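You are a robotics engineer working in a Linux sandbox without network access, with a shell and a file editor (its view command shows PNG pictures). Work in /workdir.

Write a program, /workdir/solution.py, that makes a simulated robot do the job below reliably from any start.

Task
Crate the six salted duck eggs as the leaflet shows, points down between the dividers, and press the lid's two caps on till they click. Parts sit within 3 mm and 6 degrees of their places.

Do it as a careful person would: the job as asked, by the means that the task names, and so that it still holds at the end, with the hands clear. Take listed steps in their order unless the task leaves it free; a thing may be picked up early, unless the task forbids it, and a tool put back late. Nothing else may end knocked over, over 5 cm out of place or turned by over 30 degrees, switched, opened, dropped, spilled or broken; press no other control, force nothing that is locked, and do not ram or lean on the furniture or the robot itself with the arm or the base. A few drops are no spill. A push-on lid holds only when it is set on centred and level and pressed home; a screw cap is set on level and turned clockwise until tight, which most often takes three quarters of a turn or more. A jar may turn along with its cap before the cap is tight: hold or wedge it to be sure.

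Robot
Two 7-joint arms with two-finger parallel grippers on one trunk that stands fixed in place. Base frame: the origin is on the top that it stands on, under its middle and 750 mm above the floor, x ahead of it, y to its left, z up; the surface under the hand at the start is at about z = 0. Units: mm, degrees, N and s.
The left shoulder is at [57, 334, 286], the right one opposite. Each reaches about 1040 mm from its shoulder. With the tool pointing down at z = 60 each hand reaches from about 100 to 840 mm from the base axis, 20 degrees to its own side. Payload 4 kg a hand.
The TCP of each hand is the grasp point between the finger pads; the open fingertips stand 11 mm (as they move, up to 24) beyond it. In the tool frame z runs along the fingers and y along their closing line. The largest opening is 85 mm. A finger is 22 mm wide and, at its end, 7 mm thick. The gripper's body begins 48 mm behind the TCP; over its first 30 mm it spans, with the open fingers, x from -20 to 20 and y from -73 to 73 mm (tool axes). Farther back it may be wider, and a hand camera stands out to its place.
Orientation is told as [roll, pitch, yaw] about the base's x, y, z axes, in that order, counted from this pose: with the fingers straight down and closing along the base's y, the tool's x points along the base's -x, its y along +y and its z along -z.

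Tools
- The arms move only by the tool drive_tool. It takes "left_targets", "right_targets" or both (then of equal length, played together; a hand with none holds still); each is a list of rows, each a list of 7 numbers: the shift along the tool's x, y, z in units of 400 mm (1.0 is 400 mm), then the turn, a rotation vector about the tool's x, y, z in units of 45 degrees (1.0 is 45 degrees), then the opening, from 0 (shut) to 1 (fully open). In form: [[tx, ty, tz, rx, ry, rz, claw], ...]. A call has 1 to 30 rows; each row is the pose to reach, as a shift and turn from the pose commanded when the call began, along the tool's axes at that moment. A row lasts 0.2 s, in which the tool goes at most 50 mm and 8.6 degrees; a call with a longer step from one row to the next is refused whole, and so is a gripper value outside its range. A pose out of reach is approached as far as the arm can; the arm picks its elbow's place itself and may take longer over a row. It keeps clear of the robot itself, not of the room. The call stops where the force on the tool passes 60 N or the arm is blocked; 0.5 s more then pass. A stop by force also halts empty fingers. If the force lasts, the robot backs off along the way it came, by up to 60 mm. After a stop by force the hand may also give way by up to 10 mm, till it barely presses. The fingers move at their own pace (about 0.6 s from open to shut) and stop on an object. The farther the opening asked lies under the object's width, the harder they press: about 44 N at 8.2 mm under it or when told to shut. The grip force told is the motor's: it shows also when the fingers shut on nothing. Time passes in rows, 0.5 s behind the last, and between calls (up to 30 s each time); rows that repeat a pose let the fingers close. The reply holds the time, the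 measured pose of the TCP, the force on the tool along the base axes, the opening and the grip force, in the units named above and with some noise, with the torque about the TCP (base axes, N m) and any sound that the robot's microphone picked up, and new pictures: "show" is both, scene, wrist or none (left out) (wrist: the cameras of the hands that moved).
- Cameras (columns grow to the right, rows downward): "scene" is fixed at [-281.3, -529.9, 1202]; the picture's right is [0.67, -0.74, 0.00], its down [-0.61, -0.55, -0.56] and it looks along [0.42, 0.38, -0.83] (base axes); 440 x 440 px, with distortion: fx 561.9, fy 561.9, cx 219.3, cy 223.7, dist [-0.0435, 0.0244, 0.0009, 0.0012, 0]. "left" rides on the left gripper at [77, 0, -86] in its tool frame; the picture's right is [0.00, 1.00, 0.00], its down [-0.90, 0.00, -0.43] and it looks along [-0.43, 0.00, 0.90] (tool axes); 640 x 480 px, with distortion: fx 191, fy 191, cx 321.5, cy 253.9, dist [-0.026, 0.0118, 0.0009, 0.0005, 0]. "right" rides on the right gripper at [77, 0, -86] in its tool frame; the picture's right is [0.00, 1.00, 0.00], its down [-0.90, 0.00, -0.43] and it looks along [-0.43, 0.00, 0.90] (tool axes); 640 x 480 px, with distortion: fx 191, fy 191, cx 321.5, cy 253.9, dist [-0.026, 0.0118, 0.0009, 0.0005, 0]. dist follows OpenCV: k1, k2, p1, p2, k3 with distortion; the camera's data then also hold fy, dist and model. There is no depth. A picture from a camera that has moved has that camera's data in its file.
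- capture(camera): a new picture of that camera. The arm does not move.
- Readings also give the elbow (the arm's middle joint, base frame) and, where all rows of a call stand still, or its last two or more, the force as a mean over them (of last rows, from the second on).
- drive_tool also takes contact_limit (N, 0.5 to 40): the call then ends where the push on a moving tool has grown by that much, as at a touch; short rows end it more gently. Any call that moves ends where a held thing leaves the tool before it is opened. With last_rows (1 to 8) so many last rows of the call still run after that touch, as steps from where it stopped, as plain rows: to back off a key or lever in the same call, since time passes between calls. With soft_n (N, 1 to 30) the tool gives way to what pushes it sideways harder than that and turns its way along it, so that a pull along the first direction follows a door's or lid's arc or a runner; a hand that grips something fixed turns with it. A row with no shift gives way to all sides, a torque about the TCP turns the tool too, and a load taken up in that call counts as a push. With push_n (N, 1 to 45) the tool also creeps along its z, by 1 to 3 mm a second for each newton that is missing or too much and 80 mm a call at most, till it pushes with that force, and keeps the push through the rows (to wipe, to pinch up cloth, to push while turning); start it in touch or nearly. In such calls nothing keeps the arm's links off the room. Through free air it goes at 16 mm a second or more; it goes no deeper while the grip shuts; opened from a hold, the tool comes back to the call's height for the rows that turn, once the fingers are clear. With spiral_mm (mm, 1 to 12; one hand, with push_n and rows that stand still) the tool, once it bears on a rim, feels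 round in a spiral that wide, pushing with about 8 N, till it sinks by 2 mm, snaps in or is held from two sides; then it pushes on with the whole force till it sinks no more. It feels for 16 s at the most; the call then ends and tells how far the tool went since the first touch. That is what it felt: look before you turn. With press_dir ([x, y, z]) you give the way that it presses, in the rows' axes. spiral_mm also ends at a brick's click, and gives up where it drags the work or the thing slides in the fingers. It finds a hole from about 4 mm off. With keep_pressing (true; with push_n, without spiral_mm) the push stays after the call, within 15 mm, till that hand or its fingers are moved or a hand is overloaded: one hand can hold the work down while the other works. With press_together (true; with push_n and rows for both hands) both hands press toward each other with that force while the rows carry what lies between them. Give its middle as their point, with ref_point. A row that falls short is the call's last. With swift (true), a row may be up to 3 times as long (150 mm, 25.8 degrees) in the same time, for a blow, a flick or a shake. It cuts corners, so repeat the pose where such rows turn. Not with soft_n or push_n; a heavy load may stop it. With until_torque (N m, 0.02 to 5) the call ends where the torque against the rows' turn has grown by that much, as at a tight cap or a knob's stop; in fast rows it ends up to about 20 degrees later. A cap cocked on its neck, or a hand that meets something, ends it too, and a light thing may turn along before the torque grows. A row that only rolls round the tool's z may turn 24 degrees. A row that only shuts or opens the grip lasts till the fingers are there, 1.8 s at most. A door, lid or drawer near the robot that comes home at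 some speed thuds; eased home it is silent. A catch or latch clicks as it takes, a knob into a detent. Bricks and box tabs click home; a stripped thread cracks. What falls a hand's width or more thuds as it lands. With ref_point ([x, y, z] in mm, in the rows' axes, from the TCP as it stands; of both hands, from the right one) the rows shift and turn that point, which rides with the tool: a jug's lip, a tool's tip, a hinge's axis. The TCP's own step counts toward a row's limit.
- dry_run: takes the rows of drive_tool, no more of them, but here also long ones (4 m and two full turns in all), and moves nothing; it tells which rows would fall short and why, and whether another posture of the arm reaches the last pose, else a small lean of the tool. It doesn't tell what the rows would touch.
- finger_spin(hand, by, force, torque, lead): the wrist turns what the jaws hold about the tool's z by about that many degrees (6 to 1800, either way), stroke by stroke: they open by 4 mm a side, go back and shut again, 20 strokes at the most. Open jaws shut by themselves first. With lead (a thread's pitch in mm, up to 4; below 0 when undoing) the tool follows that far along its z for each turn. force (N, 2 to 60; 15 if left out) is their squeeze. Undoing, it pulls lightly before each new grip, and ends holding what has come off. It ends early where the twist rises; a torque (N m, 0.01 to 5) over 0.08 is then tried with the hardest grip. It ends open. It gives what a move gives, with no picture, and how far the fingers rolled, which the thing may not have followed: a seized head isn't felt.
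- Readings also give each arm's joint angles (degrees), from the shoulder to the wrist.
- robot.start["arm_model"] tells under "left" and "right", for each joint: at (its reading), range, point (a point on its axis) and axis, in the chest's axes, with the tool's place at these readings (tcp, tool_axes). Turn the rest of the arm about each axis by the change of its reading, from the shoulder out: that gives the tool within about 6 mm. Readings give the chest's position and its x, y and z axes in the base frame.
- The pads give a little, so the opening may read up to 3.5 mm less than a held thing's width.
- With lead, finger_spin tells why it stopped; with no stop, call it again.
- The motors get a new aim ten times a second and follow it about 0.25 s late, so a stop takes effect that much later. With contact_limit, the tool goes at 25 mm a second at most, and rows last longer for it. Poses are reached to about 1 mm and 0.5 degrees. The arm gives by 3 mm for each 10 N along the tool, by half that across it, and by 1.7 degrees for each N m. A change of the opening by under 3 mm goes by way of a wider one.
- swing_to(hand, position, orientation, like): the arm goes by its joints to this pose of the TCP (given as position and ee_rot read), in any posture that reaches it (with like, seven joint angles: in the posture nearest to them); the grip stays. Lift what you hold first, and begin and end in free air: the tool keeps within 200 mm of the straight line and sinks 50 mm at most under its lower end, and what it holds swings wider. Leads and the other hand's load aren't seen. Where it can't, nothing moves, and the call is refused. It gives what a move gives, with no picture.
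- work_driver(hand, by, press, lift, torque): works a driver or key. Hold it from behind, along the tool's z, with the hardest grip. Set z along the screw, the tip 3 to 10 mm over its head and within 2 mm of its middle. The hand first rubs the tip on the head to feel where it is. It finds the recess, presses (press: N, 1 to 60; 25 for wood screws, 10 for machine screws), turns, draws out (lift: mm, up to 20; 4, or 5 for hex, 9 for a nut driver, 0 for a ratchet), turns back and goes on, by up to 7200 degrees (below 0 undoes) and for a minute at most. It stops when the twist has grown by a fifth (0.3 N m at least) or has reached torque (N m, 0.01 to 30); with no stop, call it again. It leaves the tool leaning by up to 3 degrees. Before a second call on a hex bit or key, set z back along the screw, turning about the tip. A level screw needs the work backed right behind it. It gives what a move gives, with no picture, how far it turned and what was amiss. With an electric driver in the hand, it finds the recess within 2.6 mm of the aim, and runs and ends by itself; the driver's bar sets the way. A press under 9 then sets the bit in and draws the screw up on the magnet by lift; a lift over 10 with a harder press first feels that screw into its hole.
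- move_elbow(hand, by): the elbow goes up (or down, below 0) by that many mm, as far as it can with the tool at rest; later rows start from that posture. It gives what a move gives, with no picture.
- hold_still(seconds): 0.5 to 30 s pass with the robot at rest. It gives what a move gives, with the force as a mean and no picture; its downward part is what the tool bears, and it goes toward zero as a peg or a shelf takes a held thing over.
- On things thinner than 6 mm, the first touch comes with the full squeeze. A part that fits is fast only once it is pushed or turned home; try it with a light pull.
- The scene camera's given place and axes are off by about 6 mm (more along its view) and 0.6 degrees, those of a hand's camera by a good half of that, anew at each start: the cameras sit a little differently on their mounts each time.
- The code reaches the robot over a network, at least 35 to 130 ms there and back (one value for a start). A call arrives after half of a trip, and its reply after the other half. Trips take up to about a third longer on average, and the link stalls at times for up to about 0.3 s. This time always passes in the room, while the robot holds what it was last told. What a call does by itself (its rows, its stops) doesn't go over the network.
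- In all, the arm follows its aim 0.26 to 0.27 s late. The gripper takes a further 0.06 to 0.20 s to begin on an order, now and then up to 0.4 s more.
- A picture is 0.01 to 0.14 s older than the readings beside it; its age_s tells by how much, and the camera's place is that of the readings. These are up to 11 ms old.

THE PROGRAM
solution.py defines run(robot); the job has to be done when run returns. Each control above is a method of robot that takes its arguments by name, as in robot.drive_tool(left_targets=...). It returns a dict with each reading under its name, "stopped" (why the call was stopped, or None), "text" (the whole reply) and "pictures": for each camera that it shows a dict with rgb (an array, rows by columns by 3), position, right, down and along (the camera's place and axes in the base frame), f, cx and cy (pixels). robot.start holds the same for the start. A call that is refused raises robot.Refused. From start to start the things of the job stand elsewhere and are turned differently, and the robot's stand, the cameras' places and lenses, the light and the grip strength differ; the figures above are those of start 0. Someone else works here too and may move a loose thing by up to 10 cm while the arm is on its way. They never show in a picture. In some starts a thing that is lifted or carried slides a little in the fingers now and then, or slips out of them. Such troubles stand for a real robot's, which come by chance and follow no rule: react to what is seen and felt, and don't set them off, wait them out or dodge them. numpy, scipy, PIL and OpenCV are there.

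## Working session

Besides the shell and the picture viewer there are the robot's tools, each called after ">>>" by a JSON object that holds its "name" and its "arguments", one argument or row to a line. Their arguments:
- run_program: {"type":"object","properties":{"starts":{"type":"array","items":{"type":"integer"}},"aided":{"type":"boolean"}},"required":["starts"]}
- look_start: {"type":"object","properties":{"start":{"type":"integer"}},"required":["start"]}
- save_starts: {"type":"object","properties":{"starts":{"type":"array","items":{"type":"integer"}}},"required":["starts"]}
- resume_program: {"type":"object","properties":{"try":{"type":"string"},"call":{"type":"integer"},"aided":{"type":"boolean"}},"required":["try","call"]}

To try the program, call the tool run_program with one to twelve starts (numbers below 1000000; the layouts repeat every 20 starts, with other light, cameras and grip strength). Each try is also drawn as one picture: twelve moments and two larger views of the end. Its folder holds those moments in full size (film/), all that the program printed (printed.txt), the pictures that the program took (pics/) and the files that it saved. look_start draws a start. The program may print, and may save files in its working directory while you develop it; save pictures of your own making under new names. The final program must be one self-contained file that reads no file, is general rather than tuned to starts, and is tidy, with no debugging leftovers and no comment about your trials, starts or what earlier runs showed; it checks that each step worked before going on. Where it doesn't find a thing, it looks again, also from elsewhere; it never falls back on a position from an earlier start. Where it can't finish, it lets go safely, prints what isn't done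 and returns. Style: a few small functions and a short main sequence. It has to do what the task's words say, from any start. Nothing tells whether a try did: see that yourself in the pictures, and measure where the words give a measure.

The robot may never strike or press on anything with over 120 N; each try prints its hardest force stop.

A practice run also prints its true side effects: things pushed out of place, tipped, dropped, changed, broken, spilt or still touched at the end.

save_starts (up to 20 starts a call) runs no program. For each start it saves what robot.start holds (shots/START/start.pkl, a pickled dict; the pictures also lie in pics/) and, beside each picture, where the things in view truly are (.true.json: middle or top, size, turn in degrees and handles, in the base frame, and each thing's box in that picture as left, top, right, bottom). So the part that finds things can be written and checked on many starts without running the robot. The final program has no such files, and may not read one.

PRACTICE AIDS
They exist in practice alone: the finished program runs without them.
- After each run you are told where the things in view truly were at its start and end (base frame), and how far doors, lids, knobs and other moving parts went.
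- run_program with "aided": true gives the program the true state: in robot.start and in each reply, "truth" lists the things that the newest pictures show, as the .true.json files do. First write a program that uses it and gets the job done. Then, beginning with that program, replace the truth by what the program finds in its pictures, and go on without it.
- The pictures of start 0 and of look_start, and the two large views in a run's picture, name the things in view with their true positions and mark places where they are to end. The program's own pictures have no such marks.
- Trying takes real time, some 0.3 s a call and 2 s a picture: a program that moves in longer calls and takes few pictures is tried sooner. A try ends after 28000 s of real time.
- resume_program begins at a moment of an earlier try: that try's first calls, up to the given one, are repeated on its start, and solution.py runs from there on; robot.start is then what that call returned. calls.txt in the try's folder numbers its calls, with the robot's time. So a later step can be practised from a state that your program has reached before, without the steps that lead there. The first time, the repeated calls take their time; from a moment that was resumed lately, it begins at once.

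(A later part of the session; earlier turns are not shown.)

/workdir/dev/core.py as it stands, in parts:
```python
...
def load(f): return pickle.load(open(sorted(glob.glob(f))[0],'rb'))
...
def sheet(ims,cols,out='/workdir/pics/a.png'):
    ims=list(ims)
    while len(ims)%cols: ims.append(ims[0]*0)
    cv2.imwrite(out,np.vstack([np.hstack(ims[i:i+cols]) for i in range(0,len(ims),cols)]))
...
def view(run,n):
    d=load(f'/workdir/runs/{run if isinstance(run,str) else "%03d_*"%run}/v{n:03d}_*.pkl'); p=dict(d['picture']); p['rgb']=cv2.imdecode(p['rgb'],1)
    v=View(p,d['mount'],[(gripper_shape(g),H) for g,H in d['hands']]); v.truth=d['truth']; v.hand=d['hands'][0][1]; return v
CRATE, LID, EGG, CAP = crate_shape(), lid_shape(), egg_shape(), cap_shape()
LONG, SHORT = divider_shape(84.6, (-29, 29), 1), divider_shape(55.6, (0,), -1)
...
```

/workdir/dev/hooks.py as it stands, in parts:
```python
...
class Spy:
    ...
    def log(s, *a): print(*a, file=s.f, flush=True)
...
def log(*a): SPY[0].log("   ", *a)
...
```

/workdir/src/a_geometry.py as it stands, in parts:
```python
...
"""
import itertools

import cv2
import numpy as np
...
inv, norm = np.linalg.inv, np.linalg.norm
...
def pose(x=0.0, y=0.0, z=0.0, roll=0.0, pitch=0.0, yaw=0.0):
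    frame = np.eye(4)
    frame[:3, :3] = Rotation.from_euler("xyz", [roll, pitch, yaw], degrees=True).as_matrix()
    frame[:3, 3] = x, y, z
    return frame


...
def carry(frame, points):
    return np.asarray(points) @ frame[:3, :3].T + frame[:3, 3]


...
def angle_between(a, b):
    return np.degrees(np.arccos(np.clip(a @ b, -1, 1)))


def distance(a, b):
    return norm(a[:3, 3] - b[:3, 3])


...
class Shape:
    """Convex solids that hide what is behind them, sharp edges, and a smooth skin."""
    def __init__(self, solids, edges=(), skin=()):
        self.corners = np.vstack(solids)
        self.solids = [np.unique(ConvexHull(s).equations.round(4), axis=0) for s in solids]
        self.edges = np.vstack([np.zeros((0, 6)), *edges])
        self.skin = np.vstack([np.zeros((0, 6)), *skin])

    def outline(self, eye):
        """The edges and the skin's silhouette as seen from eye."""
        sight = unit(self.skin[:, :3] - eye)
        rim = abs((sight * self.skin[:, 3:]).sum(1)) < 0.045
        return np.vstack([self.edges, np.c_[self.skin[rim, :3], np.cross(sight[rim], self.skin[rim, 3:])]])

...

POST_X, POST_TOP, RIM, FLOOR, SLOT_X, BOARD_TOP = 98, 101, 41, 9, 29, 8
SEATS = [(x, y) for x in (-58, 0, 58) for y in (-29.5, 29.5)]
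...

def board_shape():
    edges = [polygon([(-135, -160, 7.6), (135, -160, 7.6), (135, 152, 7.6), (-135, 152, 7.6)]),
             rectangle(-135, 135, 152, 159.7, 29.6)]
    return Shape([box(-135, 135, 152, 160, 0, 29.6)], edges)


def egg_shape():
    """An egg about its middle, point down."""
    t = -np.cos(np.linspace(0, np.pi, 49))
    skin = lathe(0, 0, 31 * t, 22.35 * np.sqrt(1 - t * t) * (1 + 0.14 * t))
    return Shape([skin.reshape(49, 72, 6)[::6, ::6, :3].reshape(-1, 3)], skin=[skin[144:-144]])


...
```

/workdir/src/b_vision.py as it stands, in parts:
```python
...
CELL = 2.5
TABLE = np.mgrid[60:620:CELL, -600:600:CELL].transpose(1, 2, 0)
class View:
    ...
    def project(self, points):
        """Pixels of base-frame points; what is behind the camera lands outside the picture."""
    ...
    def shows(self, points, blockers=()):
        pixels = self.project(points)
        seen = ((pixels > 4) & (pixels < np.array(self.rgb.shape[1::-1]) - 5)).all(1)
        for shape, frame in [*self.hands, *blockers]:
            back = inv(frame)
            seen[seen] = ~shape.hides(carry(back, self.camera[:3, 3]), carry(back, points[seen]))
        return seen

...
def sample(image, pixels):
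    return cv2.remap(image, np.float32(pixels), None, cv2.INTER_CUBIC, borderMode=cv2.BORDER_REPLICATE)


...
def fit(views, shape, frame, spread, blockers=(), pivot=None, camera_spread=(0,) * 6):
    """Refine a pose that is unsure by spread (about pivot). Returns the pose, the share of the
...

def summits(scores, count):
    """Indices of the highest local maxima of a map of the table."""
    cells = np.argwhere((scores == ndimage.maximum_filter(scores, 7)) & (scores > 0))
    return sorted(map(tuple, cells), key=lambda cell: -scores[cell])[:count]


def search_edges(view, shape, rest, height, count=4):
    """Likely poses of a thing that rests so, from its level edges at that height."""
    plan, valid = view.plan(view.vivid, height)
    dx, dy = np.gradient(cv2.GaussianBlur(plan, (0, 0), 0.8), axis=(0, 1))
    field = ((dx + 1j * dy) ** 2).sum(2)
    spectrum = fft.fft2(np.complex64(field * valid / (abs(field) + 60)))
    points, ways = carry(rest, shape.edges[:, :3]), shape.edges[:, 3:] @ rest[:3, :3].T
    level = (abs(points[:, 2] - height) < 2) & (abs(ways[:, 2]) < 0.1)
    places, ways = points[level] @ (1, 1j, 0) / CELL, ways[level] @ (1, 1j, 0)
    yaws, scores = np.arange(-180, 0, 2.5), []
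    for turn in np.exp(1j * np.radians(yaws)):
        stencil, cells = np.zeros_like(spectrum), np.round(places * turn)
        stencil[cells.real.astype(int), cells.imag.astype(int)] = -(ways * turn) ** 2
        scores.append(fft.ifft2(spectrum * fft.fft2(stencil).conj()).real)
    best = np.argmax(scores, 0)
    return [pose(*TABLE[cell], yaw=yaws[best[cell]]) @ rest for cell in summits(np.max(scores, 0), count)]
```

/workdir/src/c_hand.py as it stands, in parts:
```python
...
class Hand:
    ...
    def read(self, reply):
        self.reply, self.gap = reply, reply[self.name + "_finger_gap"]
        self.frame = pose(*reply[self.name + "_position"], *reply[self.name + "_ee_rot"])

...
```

View /workdir/pics/a.png

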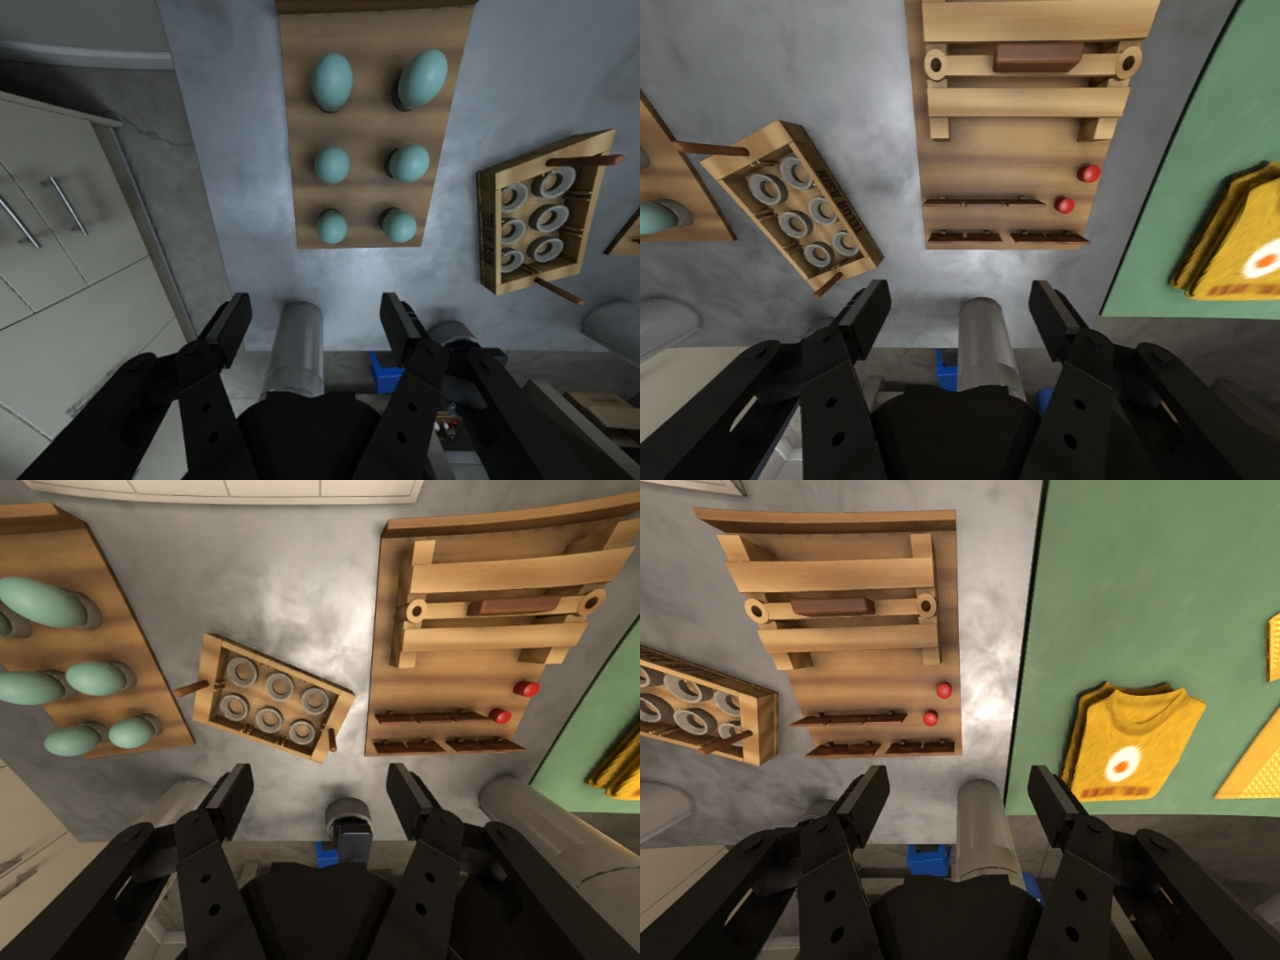

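```bash
cd /workdir && cat >> dev/core.py <<'E'
def tposes(truth,name):
    out=[]
    for t in truth:
        if t["name"]==name:
            x,y,z=t["centre"]
            if name in ("egg crate","slatted lid"): z=t["foot_top_z"][0]
            out.append(pose(x,y,z,yaw=t["yaw"]+(90 if name=="short divider" else 0)))
    return out
E
cat > dev/t4.py <<'E'
exec(open('/workdir/dev/core.py').read())
S={}
for s in range(31,41):
  for n in (8,12,16,20,22):
    v=view(f'013_start{s}',n); L=np.log(v.rgb+4)
    white=np.median(L[:280].reshape(-1,3),0)
    for name,pts in (('salted duck egg',[(0,0,0),(10,0,0),(-10,0,0),(0,10,0),(0,-10,0)]),('post cap',[(0,0,0),(0,0,-5),(0,0,5)]),('long divider',[(0,0,0),(70,0,0),(-70,0,0)]),('short divider',[(15,0,0),(-15,0,0)]),('slatted lid',[(0,30,45),(60,-30,45)]),('crate parts board',[(-60,-40,-7),(20,-40,-7)]),('egg crate',[(98,40,40),(-98,-40,40)])):
      for T in tposes(v.truth,name):
        P=carry(T,pts); P=P[v.shows(P)]
        if len(P) and norm(P[0,:2]-v.camera[:2,3])<300:
          c=sample(L,v.project(P)[None])[0]
          S.setdefault(name,[]).extend(np.c_[c[:,1]-c[:,0],c[:,2]-c[:,1],c[:,1],c[:,1]-white[1]])
    S.setdefault('white',[]).append([white[1]-white[0],white[2]-white[1],white[1],0])
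for k,a in S.items(): print(k,len(a),'G-R, B-G, G, G-med',np.percentile(a,[1,10,50,90,99],axis=0).T.round(2).tolist())
sheet([cv2.resize(view(f'013_start{s}',n).picture['rgb'][:300,:,::-1],None,fx=.5,fy=.5,interpolation=cv2.INTER_AREA) for s in range(31,41) for n in (8,16)],4)
E
python3 dev/t4.py
```

```text
salted duck egg 560 G-R, B-G, G, G-med [[0.16, 0.19, 0.24, 0.33, 0.35], [-0.18, -0.16, -0.09, -0.0, 0.02], [4.41, 4.69, 4.96, 5.18, 5.3], [-0.1, 0.12, 0.37, 0.55, 0.64]]
white 50 G-R, B-G, G, G-med [[-0.18, -0.11, -0.04, 0.05, 0.18], [-0.34, -0.3, -0.21, -0.11, -0.03], [4.45, 4.54, 4.74, 4.9, 4.96], [0.0, 0.0, 0.0, 0.0, 0.0]]
post cap 170 G-R, B-G, G, G-med [[-1.18, -1.01, -0.74, -0.57, -0.38], [-0.42, -0.19, -0.08, -0.02, -0.01], [3.21, 3.98, 4.51, 4.78, 4.88], [-1.49, -0.74, -0.31, -0.09, -0.01]]
long divider 89 G-R, B-G, G, G-med [[-0.62, -0.58, -0.49, -0.33, -0.21], [-0.8, -0.69, -0.53, -0.29, -0.2], [3.21, 3.37, 3.65, 4.49, 4.74], [-1.57, -1.43, -1.18, -0.33, -0.07]]
short divider 105 G-R, B-G, G, G-med [[-0.64, -0.6, -0.54, -0.38, -0.28], [-0.81, -0.76, -0.64, -0.34, -0.2], [3.19, 3.33, 3.46, 4.24, 4.51], [-1.61, -1.52, -1.36, -0.64, -0.27]]
slatted lid 60 G-R, B-G, G, G-med [[-0.34, -0.29, -0.22, -0.17, -0.11], [-0.46, -0.42, -0.37, -0.29, -0.26], [4.65, 4.72, 4.9, 5.12, 5.21], [-0.19, -0.09, 0.09, 0.29, 0.36]]
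crate parts board 58 G-R, B-G, G, G-med [[-0.32, -0.29, -0.25, -0.19, -0.16], [-0.45, -0.43, -0.35, -0.29, -0.24], [4.61, 4.66, 4.8, 4.94, 5.08], [-0.23, -0.1, -0.0, 0.13, 0.18]]
egg crate 56 G-R, B-G, G, G-med [[-0.45, -0.31, -0.25, -0.19, -0.16], [-0.62, -0.48, -0.4, -0.36, -0.28], [3.92, 4.69, 4.89, 5.04, 5.11], [-0.75, -0.08, 0.13, 0.3, 0.4]]
```

View /workdir/pics/a.png

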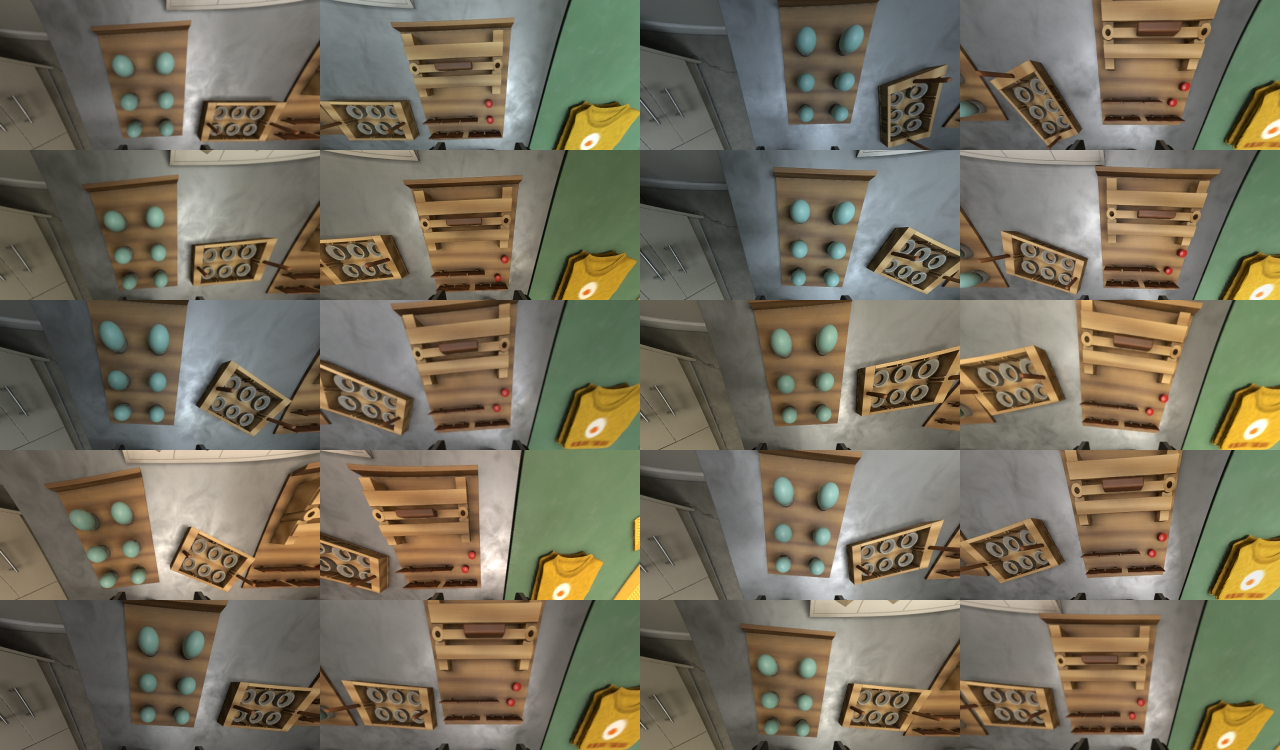

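```bash
cd /workdir && cat >> src/b_vision.py <<'E'


def search_colour(view, shape, height, tint):
    """Likely poses of a thing with its middle at that height: patches that stand out
    in that mix of red, green and blue and keep its size over several thresholds."""
    length, width, tall = np.ptp(shape.corners, axis=0)
    image = np.float32(np.log(view.rgb + 4) @ tint)
    plan, valid = np.min([view.plan(image, height + 0.3 * tall * s) for s in (-1, 0, 1)], axis=0)
    plan, votes, patches = ndimage.grey_closing(plan, 4), np.zeros_like(plan), {}
    for level in np.arange(np.median(image), image.max(), 0.06):
        for contour in cv2.findContours(np.uint8(valid * (plan > level)).T.copy(), cv2.RETR_EXTERNAL, cv2.CHAIN_APPROX_NONE)[0]:
            middle, (a, b), yaw = cv2.minAreaRect(contour)
            if abs(max(a, b) * CELL - length) < 11 and abs(min(a, b) * CELL - width) < 12:
                cell = tuple(np.rint(middle).astype(int))
                votes[cell] += 1
                patches[cell] = pose(*TABLE[cell], height, yaw=yaw + 90 * (a < b))
    votes = ndimage.convolve(votes, np.ones((5, 5))) * (votes > 0)
    return [patches[cell] for cell in summits(votes - 2.5, 12)]
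E
cat > dev/t5.py <<'E'
exec(open('/workdir/dev/core.py').read())
import sys
K={'salted duck egg':(EGG,lambda v:search_colour(v,EGG,40,(-2,2,0)),(8,12,14)),
'post cap':(CAP,lambda v:search_colour(v,CAP,18,(1.3,-2.6,1.3)),(16,20,22)),
'long divider':(LONG,lambda v:search_colour(v,LONG,29,(0,0,-.7)),(16,20,22)),
'short divider':(SHORT,lambda v:search_colour(v,SHORT,29,(0,0,-.7)),(16,20,22)),
'slatted lid':(LID,lambda v:search_edges(v,LID,pose(z=8),53),(16,20,22)),
'egg crate':(CRATE,lambda v:search_edges(v,CRATE,pose(),40.6),(10,18,8))}
for name,(shape,search,ns) in K.items():
  if len(sys.argv)>1 and not any(a in name for a in sys.argv[1:]): continue
  good=[];bad=[];miss=[];t0=time.time()
  for s in range(31,41):
    truth=pickle.load(open(f'/workdir/shots/{s%20}/start.pkl','rb')) if 0 else None
    for n in ns:
        v=view(f'013_start{s}',n); T=tposes(v.truth,name); hit=set()
        for c in search(v):
            f,sc,_=fit([v],shape,c,(3,3,3,0,0,2))
            d=[norm((f-t)[:2,3]) for t in T] or [99]
            if min(d)<13: hit.add(np.argmin(d)); good.append((sc,min(d),norm((f-c)[:2,3])))
            else: bad.append((round(sc,2),s,n,*f[:2,3].round().tolist()))
        miss+=[(s,n,*t[:2,3].tolist()) for k,t in enumerate(T) if k not in hit]
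  print(name,'t %.1f'%((time.time()-t0)/30),len(good),'score,err,shift',np.percentile(good,[0,10,50,100],axis=0).T.round(2).tolist(),'\n  miss',len(miss),miss[:12],'\n  bad',len(bad),[tuple(map(float,b)) for b in sorted(bad)[::-1][:6]])
E
python3 dev/t5.py
```

```text
salted duck egg t 0.2 265 score,err,shift [[0.51, 0.67, 0.8, 0.92], [0.24, 1.12, 3.84, 9.48], [0.13, 0.75, 2.03, 13.42]] 
  miss 54 [(31, 12, 219.0, 378.0), (31, 14, 219.0, 378.0), (32, 8, 278.0, 171.0), (32, 12, 276.0, 271.0), (32, 12, 278.0, 171.0), (32, 14, 276.0, 271.0), (32, 14, 278.0, 171.0), (32, 14, 363.0, 173.0), (32, 14, 448.0, 174.0), (33, 8, 213.0, 390.0), (33, 8, 221.0, 291.0), (33, 12, 213.0, 390.0)] 
  bad 0 []
post cap t 0.2 179 score,err,shift [[0.53, 0.75, 0.86, 0.95], [0.8, 2.13, 4.31, 10.08], [0.06, 0.79, 1.89, 5.42]] 
  miss 3 [(31, 20, 239.0, -321.0), (33, 20, 208.0, -353.0), (40, 20, 250.0, -330.0)] 
  bad 0 []
long divider t 0.1 60 score,err,shift [[0.44, 0.47, 0.54, 0.66], [1.81, 2.55, 4.66, 8.36], [0.39, 1.79, 3.28, 9.89]] 
  miss 6 [(33, 20, 227.0, -221.0), (34, 20, 250.0, -320.0), (36, 20, 287.0, -254.0), (37, 20, 245.0, -117.0), (40, 16, 255.0, -205.0), (40, 22, 255.0, -205.0)] 
  bad 6 [(0.43, 40.0, 20.0, 413.0, -241.0), (0.43, 38.0, 20.0, 425.0, -291.0), (0.43, 38.0, 20.0, 425.0, -291.0), (0.39, 40.0, 20.0, 413.0, -248.0), (0.32, 35.0, 20.0, 408.0, -247.0), (0.32, 35.0, 20.0, 406.0, -243.0)]
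short divider t 0.1 115 score,err,shift [[0.44, 0.5, 0.57, 0.69], [1.52, 2.29, 4.53, 12.62], [0.27, 1.32, 3.64, 8.2]] 
  miss 20 [(31, 20, 188.0, -304.0), (31, 22, 183.0, -172.0), (31, 22, 188.0, -304.0), (32, 20, 243.0, -295.0), (32, 20, 243.0, -427.0), (33, 16, 171.0, -198.0), (33, 20, 171.0, -198.0), (33, 20, 176.0, -329.0), (33, 22, 171.0, -198.0), (34, 20, 195.0, -292.0), (34, 20, 192.0, -424.0), (34, 22, 195.0, -292.0)] 
  bad 17 [(0.55, 37.0, 20.0, 247.0, -143.0), (0.55, 37.0, 20.0, 246.0, -143.0), (0.54, 37.0, 20.0, 246.0, -143.0), (0.53, 36.0, 20.0, 380.0, -98.0), (0.48, 39.0, 16.0, 287.0, -140.0), (0.47, 39.0, 16.0, 287.0, -140.0)]
slatted lid t 0.4 30 score,err,shift [[0.65, 0.7, 0.76, 0.82], [0.78, 2.18, 3.53, 7.62], [0.81, 0.88, 1.47, 5.9]] 
  miss 0 [] 
  bad 90 [(0.48, 38.0, 22.0, 444.0, -313.0), (0.48, 38.0, 16.0, 443.0, -315.0), (0.48, 32.0, 16.0, 450.0, -345.0), (0.47, 39.0, 22.0, 449.0, -316.0), (0.46, 39.0, 22.0, 449.0, -276.0), (0.46, 38.0, 22.0, 442.0, -272.0)]
egg crate t 0.4 32 score,err,shift [[0.4, 0.83, 0.88, 0.93], [0.55, 1.46, 4.12, 12.51], [0.45, 0.69, 1.47, 12.81]] 
  miss 0 [] 
  bad 88 [(0.52, 36.0, 8.0, 342.0, 33.0), (0.51, 39.0, 8.0, 284.0, -0.0), (0.49, 40.0, 8.0, 282.0, 65.0), (0.49, 38.0, 8.0, 283.0, 46.0), (0.49, 36.0, 8.0, 351.0, -14.0), (0.48, 39.0, 8.0, 280.0, -48.0)]
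```

```bash
cd /workdir && cat > dev/t4.py <<'E'
exec(open('/workdir/dev/core.py').read())
ims=[]
for s,n,shape,h,tint,c in ((32,8,EGG,40,(-2,2,0),(330,220)),(33,8,EGG,40,(-2,2,0),(290,330)),(40,16,LONG,29,(0,0,-.7),(290,-240)),(33,16,LONG,29,(0,0,-.7),(290,-240)),(39,16,LONG,29,(0,0,-.7),(330,-240)),(37,20,LONG,29,(0,0,-.7),(290,-140))):
    v=view(f'013_start{s}',n); tall=np.ptp(shape.corners,axis=0)[2]
    image = np.float32(np.log(v.rgb + 4) @ tint)
    plan, valid = np.min([v.plan(image, h + 0.3 * tall * s) for s in (-1, 0, 1)], axis=0)
    g=np.uint8(np.clip((plan-np.median(image))*130+110,0,255)); im=np.dstack([g,g,np.where(valid>0,g,255)])
    i,j=int((c[0]-60)/2.5),int((c[1]+600)/2.5)
    ims.append(cv2.resize(im[i-70:i+70,j-70:j+70][::-1,::-1],None,fx=3,fy=3,interpolation=cv2.INTER_NEAREST))
sheet(ims,3)
E
python3 dev/t4.py
```

```text
(no output)
```

View /workdir/pics/a.png

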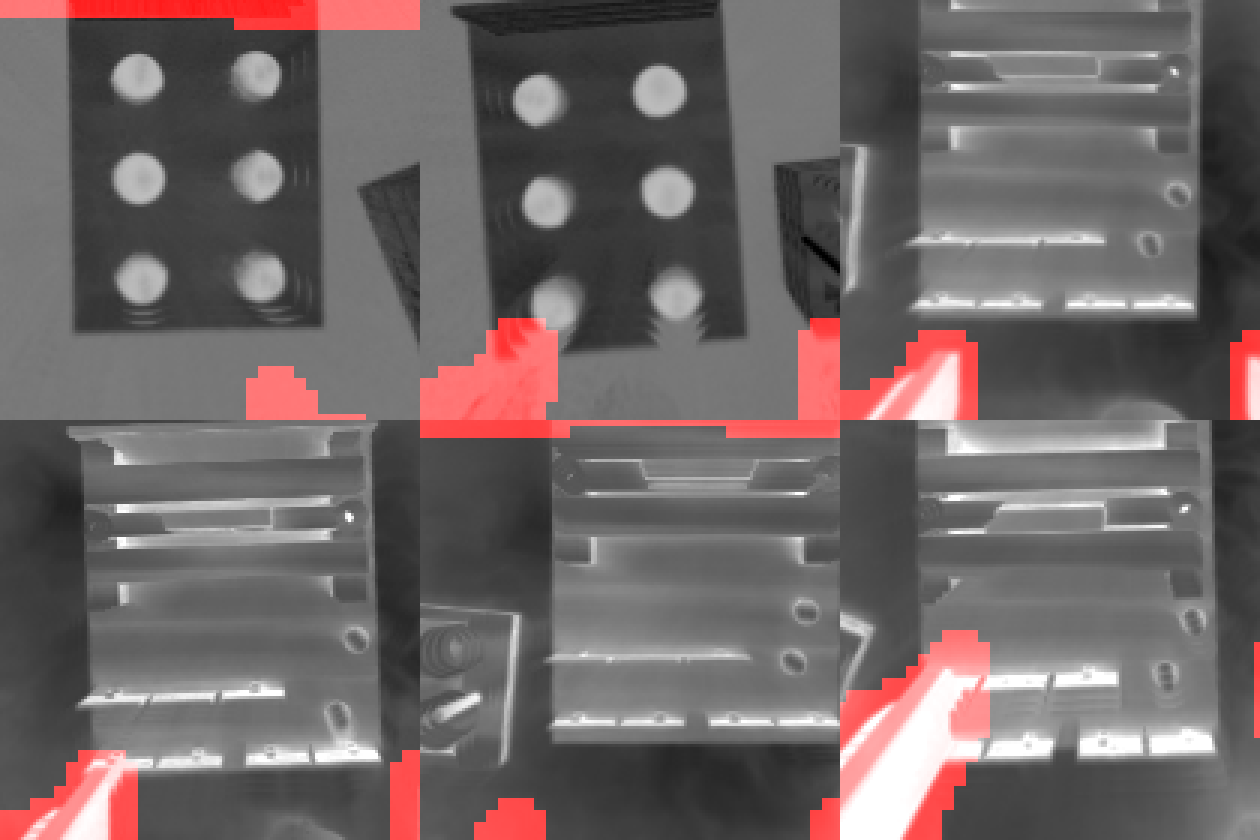

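```bash
cd /workdir && for r in 010_start0 011_start1 011_start2 011_start3 012_start6 012_start8; do grep -B3 -A3 push_n runs/$r/log.txt | grep -E "error|push_n" | sed -E 's/ j \[[^]]*\]//; s/^[0-9]+ drive r [0-9.]+ .*F /F /' | cut -c1-150 | paste - - - ; done; echo; grep -h -B3 "held" runs/01[012]*/log.txt | grep -oE " g [0-9.]+ [0-9.]+" | sort -k2 -n | awk '{printf "%s/%s ",$2,$3}' | fold -w 200; echo; grep -h -A4 "left the tool" runs/01*/log.txt | grep -E "^[0-9]" | grep -oE " g -?[0-9.]+ [0-9.]+.*" | sed -E 's/ j \[[^]]*\]//' | cut -c1-150
```

```text
    error [ 0.4  1.3 -0.9  0.  -0.1  0.2]	F [-6.6, -7.2, 21.1] g 22.4 36.1 heard: snap	    error [ 1.2  0.4 15.5  0.2  0.1 -0.1]
F [0.7, 0.5, 17.6] g 22.6 38.4	    error [-7.7 -0.2  6.9  0.5  0.7  0. ]	
    error [0.1 0.6 0.1 0.3 0.  0. ]	F [-6.7, -6.1, 23.6] g 22.2 32.7 heard: snap	    error [ 1.1  0.4 -0.6  0.1 -0.3 -0.2]
F [-2.0, -8.7, 22.8] g 22.2 39.0 heard: snap		
    error [ 0.2  0.4  0.5 -0.  -0.   0. ]	F [-5.0, -7.5, 22.1] g 22.6 18.2 heard: snap	    error [ 0.4  0.5  1.1 -0.2 -0.3  0.2]
F [-4.1, -4.3, 21.5] g 22.5 20.0 heard: snap		
    error [ 0.2  0.6  0.1  0.2 -0.1 -0.1]	F [-2.5, -9.9, 20.7] g 22.7 17.7 heard: snap	    error [-0.1 -0.4  0.3 -0.2  0.3 -0.2]
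F [-4.5, -8.0, 21.0] g 22.3 20.4 heard: snap		
    error [ 0.8  0.9  0.3  0.3 -0.  -0.2]	F [-7.5, -6.6, 22.8] g 22.6 29.8 heard: snap	    error [ 0.6  0.7 -0.   0.2 -0.5 -0.3]
F [-2.7, -10.8, 23.3] g 22.4 28.7 heard: snap		
    error [ 0.4  0.7  0.8  0.  -0.1 -0.2]	F [-7.0, -7.0, 22.5] g 22.6 37.5 heard: snap	    error [ 0.8  1.1  0.9 -0.2 -0.1 -0.2]
F [-2.6, -9.3, 22.2] g 22.3 35.9 heard: snap		

0.0/17.7 0.0/18.4 0.0/19.8 0.0/21.6 0.0/22.4 0.0/29.9 0.0/31.0 0.1/30.5 3.7/32.6 3.7/35.2 3.8/18.0 3.8/18.1 3.8/18.4 3.8/24.2 3.8/24.5 3.8/32.1 3.8/33.1 3.8/39.4 3.9/31.8 3.9/32.3 3.9/35.0 3.9/35.6 4.
0/18.3 4.0/20.1 4.0/24.2 4.0/24.7 4.0/32.4 4.0/33.2 4.0/38.2 4.0/39.1 4.0/39.7 4.0/40.6 4.1/18.7 4.1/20.6 4.1/24.1 4.1/24.3 4.1/35.4 4.1/40.0 4.2/18.6 4.2/35.7 4.2/40.3 4.3/40.2 4.6/0.1 13.5/0.1 13.7/
21.7 13.8/43.9 13.9/36.5 13.9/39.8 14.0/21.7 14.0/43.1 14.0/44.3 14.1/28.1 14.2/35.4 22.2/31.5 22.2/33.0 22.3/23.6 22.3/36.4 22.3/36.7 22.4/28.8 22.4/36.3 22.5/20.1 22.6/18.2 22.6/20.5 22.6/24.9 22.6/
28.8 22.6/36.7 22.6/37.7 22.7/17.7 22.8/32.0 22.8/34.8 28.1/39.3 29.4/0.1 29.4/0.1 29.5/0.0 29.5/0.1 29.9/0.0 29.9/0.0 30.0/0.0 30.0/0.0 30.0/0.0 30.0/0.1 30.0/0.1 30.1/0.1 30.1/0.2 30.1/0.2 30.2/0.1 
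30.3/0.0 30.3/0.1 30.4/0.1 30.5/0.0 30.6/0.1 37.9/0.0 38.2/0.1 38.3/0.1 38.5/0.1 38.8/3.5 39.0/3.2 39.2/44.4 39.7/0.0 39.8/0.0 39.9/0.0 39.9/0.0 39.9/0.2 40.6/0.2 42.9/25.9 43.0/14.1 43.0/6.5 43.1/21.
1 43.1/35.9 43.1/38.0 43.1/42.8 43.2/14.0 43.2/15.6 43.2/16.0 43.3/20.7 43.3/6.6 43.4/15.1 43.4/27.9 43.6/36.9 43.6/8.3 43.7/8.8 43.7/9.6 43.9/20.8 43.9/28.1 44.1/17.0 44.3/9.1 44.7/35.8 44.7/37.7 44.
8/12.7 44.8/24.0 44.8/36.1 44.9/23.3 44.9/27.8 45.0/16.5 45.0/25.8 45.4/21.2 45.4/21.5 47.6/27.6 47.9/26.8 49.1/0.0 49.2/0.0 49.3/0.0 49.3/0.0 49.3/0.0 49.3/0.0 49.4/0.0 49.5/0.0 49.5/0.1 49.7/0.1 70.
6/0.1 70.7/0.0 70.7/0.0 70.7/0.1 70.7/0.1 70.8/0.2 70.9/0.1 70.9/0.1 71.1/0.0 71.2/0.0 71.2/0.0 71.2/0.1 71.2/0.1 71.3/0.0 71.3/0.1 71.3/0.1 71.3/0.2 71.4/0.0 71.4/0.1 71.5/0.0 71.5/0.1 71.6/0.1 71.7/
0.0 71.7/0.1 71.8/0.0 71.8/0.0 
 g 40.6 0.2 stopped in row 7 (left hand): the held thing left the tool; the commanded pose is now the measured one
 g 60.3 0.1
 g 0.0 19.8 stops so far: 1, the hardest at 60 N stopped in row 3 (right hand): the held thing left the tool; the commanded pose is now the measured o
 g 0.0 19.9 stops so far: 1, the hardest at 60 N
 g 9.3 0.0 stops so far: 1, the hardest at 60 N
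 g 38.2 0.1 stopped in row 4 (left hand): the held thing left the tool; the commanded pose is now the measured one
 g 0.0 21.6 stopped in row 4 (left hand): the held thing left the tool; the commanded pose is now the measured one
 g 0.0 21.4 stops so far: 1, the hardest at 70 N stopped in row 13 (right hand): the force on the tool passed its limit at 70 N (the readings are from
 g 0.0 17.7 stops so far: 1, the hardest at 70 N stopped in row 4 (left hand): the held thing left the tool; the commanded pose is now the measured on
 g 0.0 22.4 stops so far: 1, the hardest at 70 N stopped in row 3 (left hand): the held thing left the tool; the commanded pose is now the measured on
 g 59.8 0.0 stops so far: 1, the hardest at 70 N
 g 37.9 0.0 stopped in row 3 (left hand): the held thing left the tool; the commanded pose is now the measured one
 g 37.9 0.0
 g 37.9 0.0
 g 9.9 0.1
 g 0.1 30.5 stopped in row 4 (left hand): the held thing left the tool; the commanded pose is now the measured one
 g 0.1 30.0
 g 0.1 30.1
 g 0.0 29.9 stopped in row 4 (right hand): the held thing left the tool; the commanded pose is now the measured one
 g 61.1 0.0
```

```bash
cd /workdir && python3 - <<'E'
s=open('src/a_geometry.py').read()
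s=s.replace("import itertools\n","import itertools\nfrom dataclasses import dataclass, replace\n")
s=s.replace("        self.corners = np.vstack(solids)\n","        self.pieces, self.corners = (solids, edges, skin), np.vstack(solids)\n")
s=s.replace('''    def outline(self, eye):''','''    def topped(self, other, height):
        """This shape with another one on it, at that height."""
        return Shape(*([*own, *(rows + height * np.eye(rows.shape[1])[2] for rows in added)]
                       for own, added in zip(self.pieces, other.pieces)))

    def outline(self, eye):''')
a=s.index('def board_shape'); b=s.index('def egg_shape')
s=s[:a]+s[b:]
s=s.replace("POST_X, POST_TOP, RIM, FLOOR, SLOT_X, BOARD_TOP = 98, 101, 41, 9, 29, 8","POST_X, POST_TOP, RIM, SLOT_X = 98, 101, 41, 29")
s=s.replace('''def distance(a, b):''','''def tilt(frame):
    return angle_between(frame[:3, 2], (0, 0, 1))


def distance(a, b):''')
open('src/a_geometry.py','w').write(s)

s=open('src/b_vision.py').read()
a=s.index('def summits')
s=s[:a]+'''def summits(scores, count):
    """Indices of the highest local maxima of a map of the table."""
    cells = np.argwhere((scores == ndimage.maximum_filter(scores, 7)) & (scores > 0))
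    return sorted(map(tuple, cells), key=lambda cell: -scores[cell])[:count]


def search_edges(view, shape, rest, top):
    """Likely poses of a thing that rests at that height, from the level edges of its top."""
    plan, valid = view.plan(view.vivid, rest + top)
    dx, dy = np.gradient(cv2.GaussianBlur(plan, (0, 0), 0.8), axis=(0, 1))
    field = ((dx + 1j * dy) ** 2).sum(2)
    spectrum = fft.fft2(np.complex64(field * valid / (abs(field) + 60)))
    edges = shape.edges[(abs(shape.edges[:, 2] - top) < 2) & (abs(shape.edges[:, 5]) < 0.1)]
    places, ways = edges[:, :2] @ (1, 1j) / CELL, edges[:, 3:5] @ (1, 1j)
    yaws, scores = np.arange(-180, 0, 2.5), []
    for turn in np.exp(1j * np.radians(yaws)):
        stencil, cells = np.zeros_like(spectrum), np.round(places * turn)
        stencil[cells.real.astype(int), cells.imag.astype(int)] = -(ways * turn) ** 2
        scores.append(fft.ifft2(spectrum * fft.fft2(stencil).conj()).real)
    best = np.argmax(scores, 0)
    return [pose(*TABLE[cell], rest, yaw=yaws[best[cell]]) for cell in summits(np.max(scores, 0), 4)]


def search_colour(view, shape, rest, tint):
    """Likely poses of a thing that rests at that height: patches that stand out in that
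    mix of red, green and blue, and keep its size over several thresholds."""
    length, width, tall = np.ptp(shape.corners, axis=0)
    image = np.float32(np.log(view.rgb + 4) @ tint)
    plans, valid = np.stack([view.plan(image, rest + 0.36 * tall * s) for s in (-1, 0, 1)], 1)
    plan = ndimage.grey_closing(np.where(valid, plans, image.max()).min(0), 4)
    votes, yaws = np.zeros((2, *plan.shape))
    for level in np.arange(np.percentile(image, 20), image.max(), 0.06):
        for contour in cv2.findContours(np.uint8(plan > level).T.copy(), cv2.RETR_LIST, cv2.CHAIN_APPROX_NONE)[0]:
            (x, y), (a, b), yaw = cv2.minAreaRect(contour)
            fits = abs(max(a, b) * CELL - length) < 13 and abs(min(a, b) * CELL - width) < 13
            if fits and cv2.contourArea(contour, oriented=True) <= 0:
                votes[round(x), round(y)] += 1
                yaws[round(x), round(y)] = yaw + 90 * (a < b)
    support = ndimage.gaussian_filter(votes, 2) * (votes > 0) - 0.1
    return [pose(*TABLE[cell], rest, yaw=yaws[cell]) for cell in summits(support, 12)]
'''
open('src/b_vision.py','w').write(s)
s=open('dev/t5.py').read()
s=s.replace("search_edges(v,LID,pose(z=8),53)","search_edges(v,LID,8,45)").replace("search_edges(v,CRATE,pose(),40.6)","search_edges(v,CRATE,0,40.6)").replace("(3,3,3,0,0,2)","(3,3,3*('crate' in name),0,0,2)").replace("(16,20,22)","(16,22)").replace("(8,12,14)","(8,14)")
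open('dev/t5.py','w').write(s)
E
python3 dev/t5.py
```

```text
salted duck egg t 0.1 86 score,err,shift [[0.44, 0.62, 0.77, 0.91], [0.07, 1.38, 3.37, 8.94], [0.07, 0.57, 1.41, 4.14]] 
  miss 38 [(31, 8, 223.0, 278.0), (31, 14, 219.0, 378.0), (31, 14, 223.0, 278.0), (32, 14, 276.0, 271.0), (32, 14, 278.0, 171.0), (32, 14, 363.0, 173.0), (32, 14, 448.0, 174.0), (33, 8, 213.0, 390.0), (33, 14, 213.0, 390.0), (33, 14, 221.0, 291.0), (34, 8, 221.0, 200.0), (34, 14, 225.0, 300.0)] 
  bad 0 []
post cap t 0.1 40 score,err,shift [[0.61, 0.68, 0.85, 0.95], [0.49, 1.96, 3.94, 7.79], [0.32, 0.89, 1.6, 6.04]] 
  miss 0 [] 
  bad 0 []
long divider t 0.1 20 score,err,shift [[0.4, 0.43, 0.51, 0.63], [1.81, 2.53, 4.71, 9.35], [2.51, 3.52, 4.28, 6.35]] 
  miss 0 [] 
  bad 0 []
short divider t 0.1 29 score,err,shift [[0.43, 0.48, 0.57, 0.66], [1.41, 2.16, 3.37, 8.99], [3.33, 4.01, 5.02, 7.1]] 
  miss 12 [(31, 16, 183.0, -172.0), (31, 22, 183.0, -172.0), (31, 22, 188.0, -304.0), (33, 16, 171.0, -198.0), (33, 22, 171.0, -198.0), (34, 16, 192.0, -424.0), (34, 22, 195.0, -292.0), (37, 16, 189.0, -93.0), (37, 16, 193.0, -225.0), (37, 22, 193.0, -225.0), (40, 22, 200.0, -179.0), (40, 22, 200.0, -311.0)] 
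  bad 10 [(0.5, 33.0, 16.0, 294.0, -32.0), (0.47, 39.0, 16.0, 287.0, -141.0), (0.46, 36.0, 16.0, 363.0, -104.0), (0.46, 36.0, 16.0, 363.0, -104.0), (0.45, 38.0, 22.0, 321.0, -88.0), (0.43, 39.0, 22.0, 288.0, -144.0)]
slatted lid t 0.3 20 score,err,shift [[0.35, 0.55, 0.66, 0.81], [0.94, 1.92, 3.79, 8.58], [0.67, 1.1, 1.6, 3.92]] 
  miss 0 [] 
  bad 60 [(0.48, 38.0, 22.0, 444.0, -314.0), (0.48, 38.0, 16.0, 443.0, -315.0), (0.46, 39.0, 22.0, 449.0, -320.0), (0.46, 38.0, 22.0, 442.0, -272.0), (0.45, 33.0, 22.0, 403.0, -253.0), (0.44, 39.0, 22.0, 448.0, -276.0)]
egg crate t 0.4 32 score,err,shift [[0.4, 0.83, 0.88, 0.93], [0.55, 1.46, 4.12, 12.51], [0.45, 0.69, 1.47, 12.81]] 
  miss 0 [] 
  bad 88 [(0.52, 36.0, 8.0, 342.0, 33.0), (0.51, 39.0, 8.0, 284.0, -0.0), (0.49, 40.0, 8.0, 282.0, 65.0), (0.49, 38.0, 8.0, 283.0, 46.0), (0.49, 36.0, 8.0, 351.0, -14.0), (0.48, 39.0, 8.0, 280.0, -48.0)]
```

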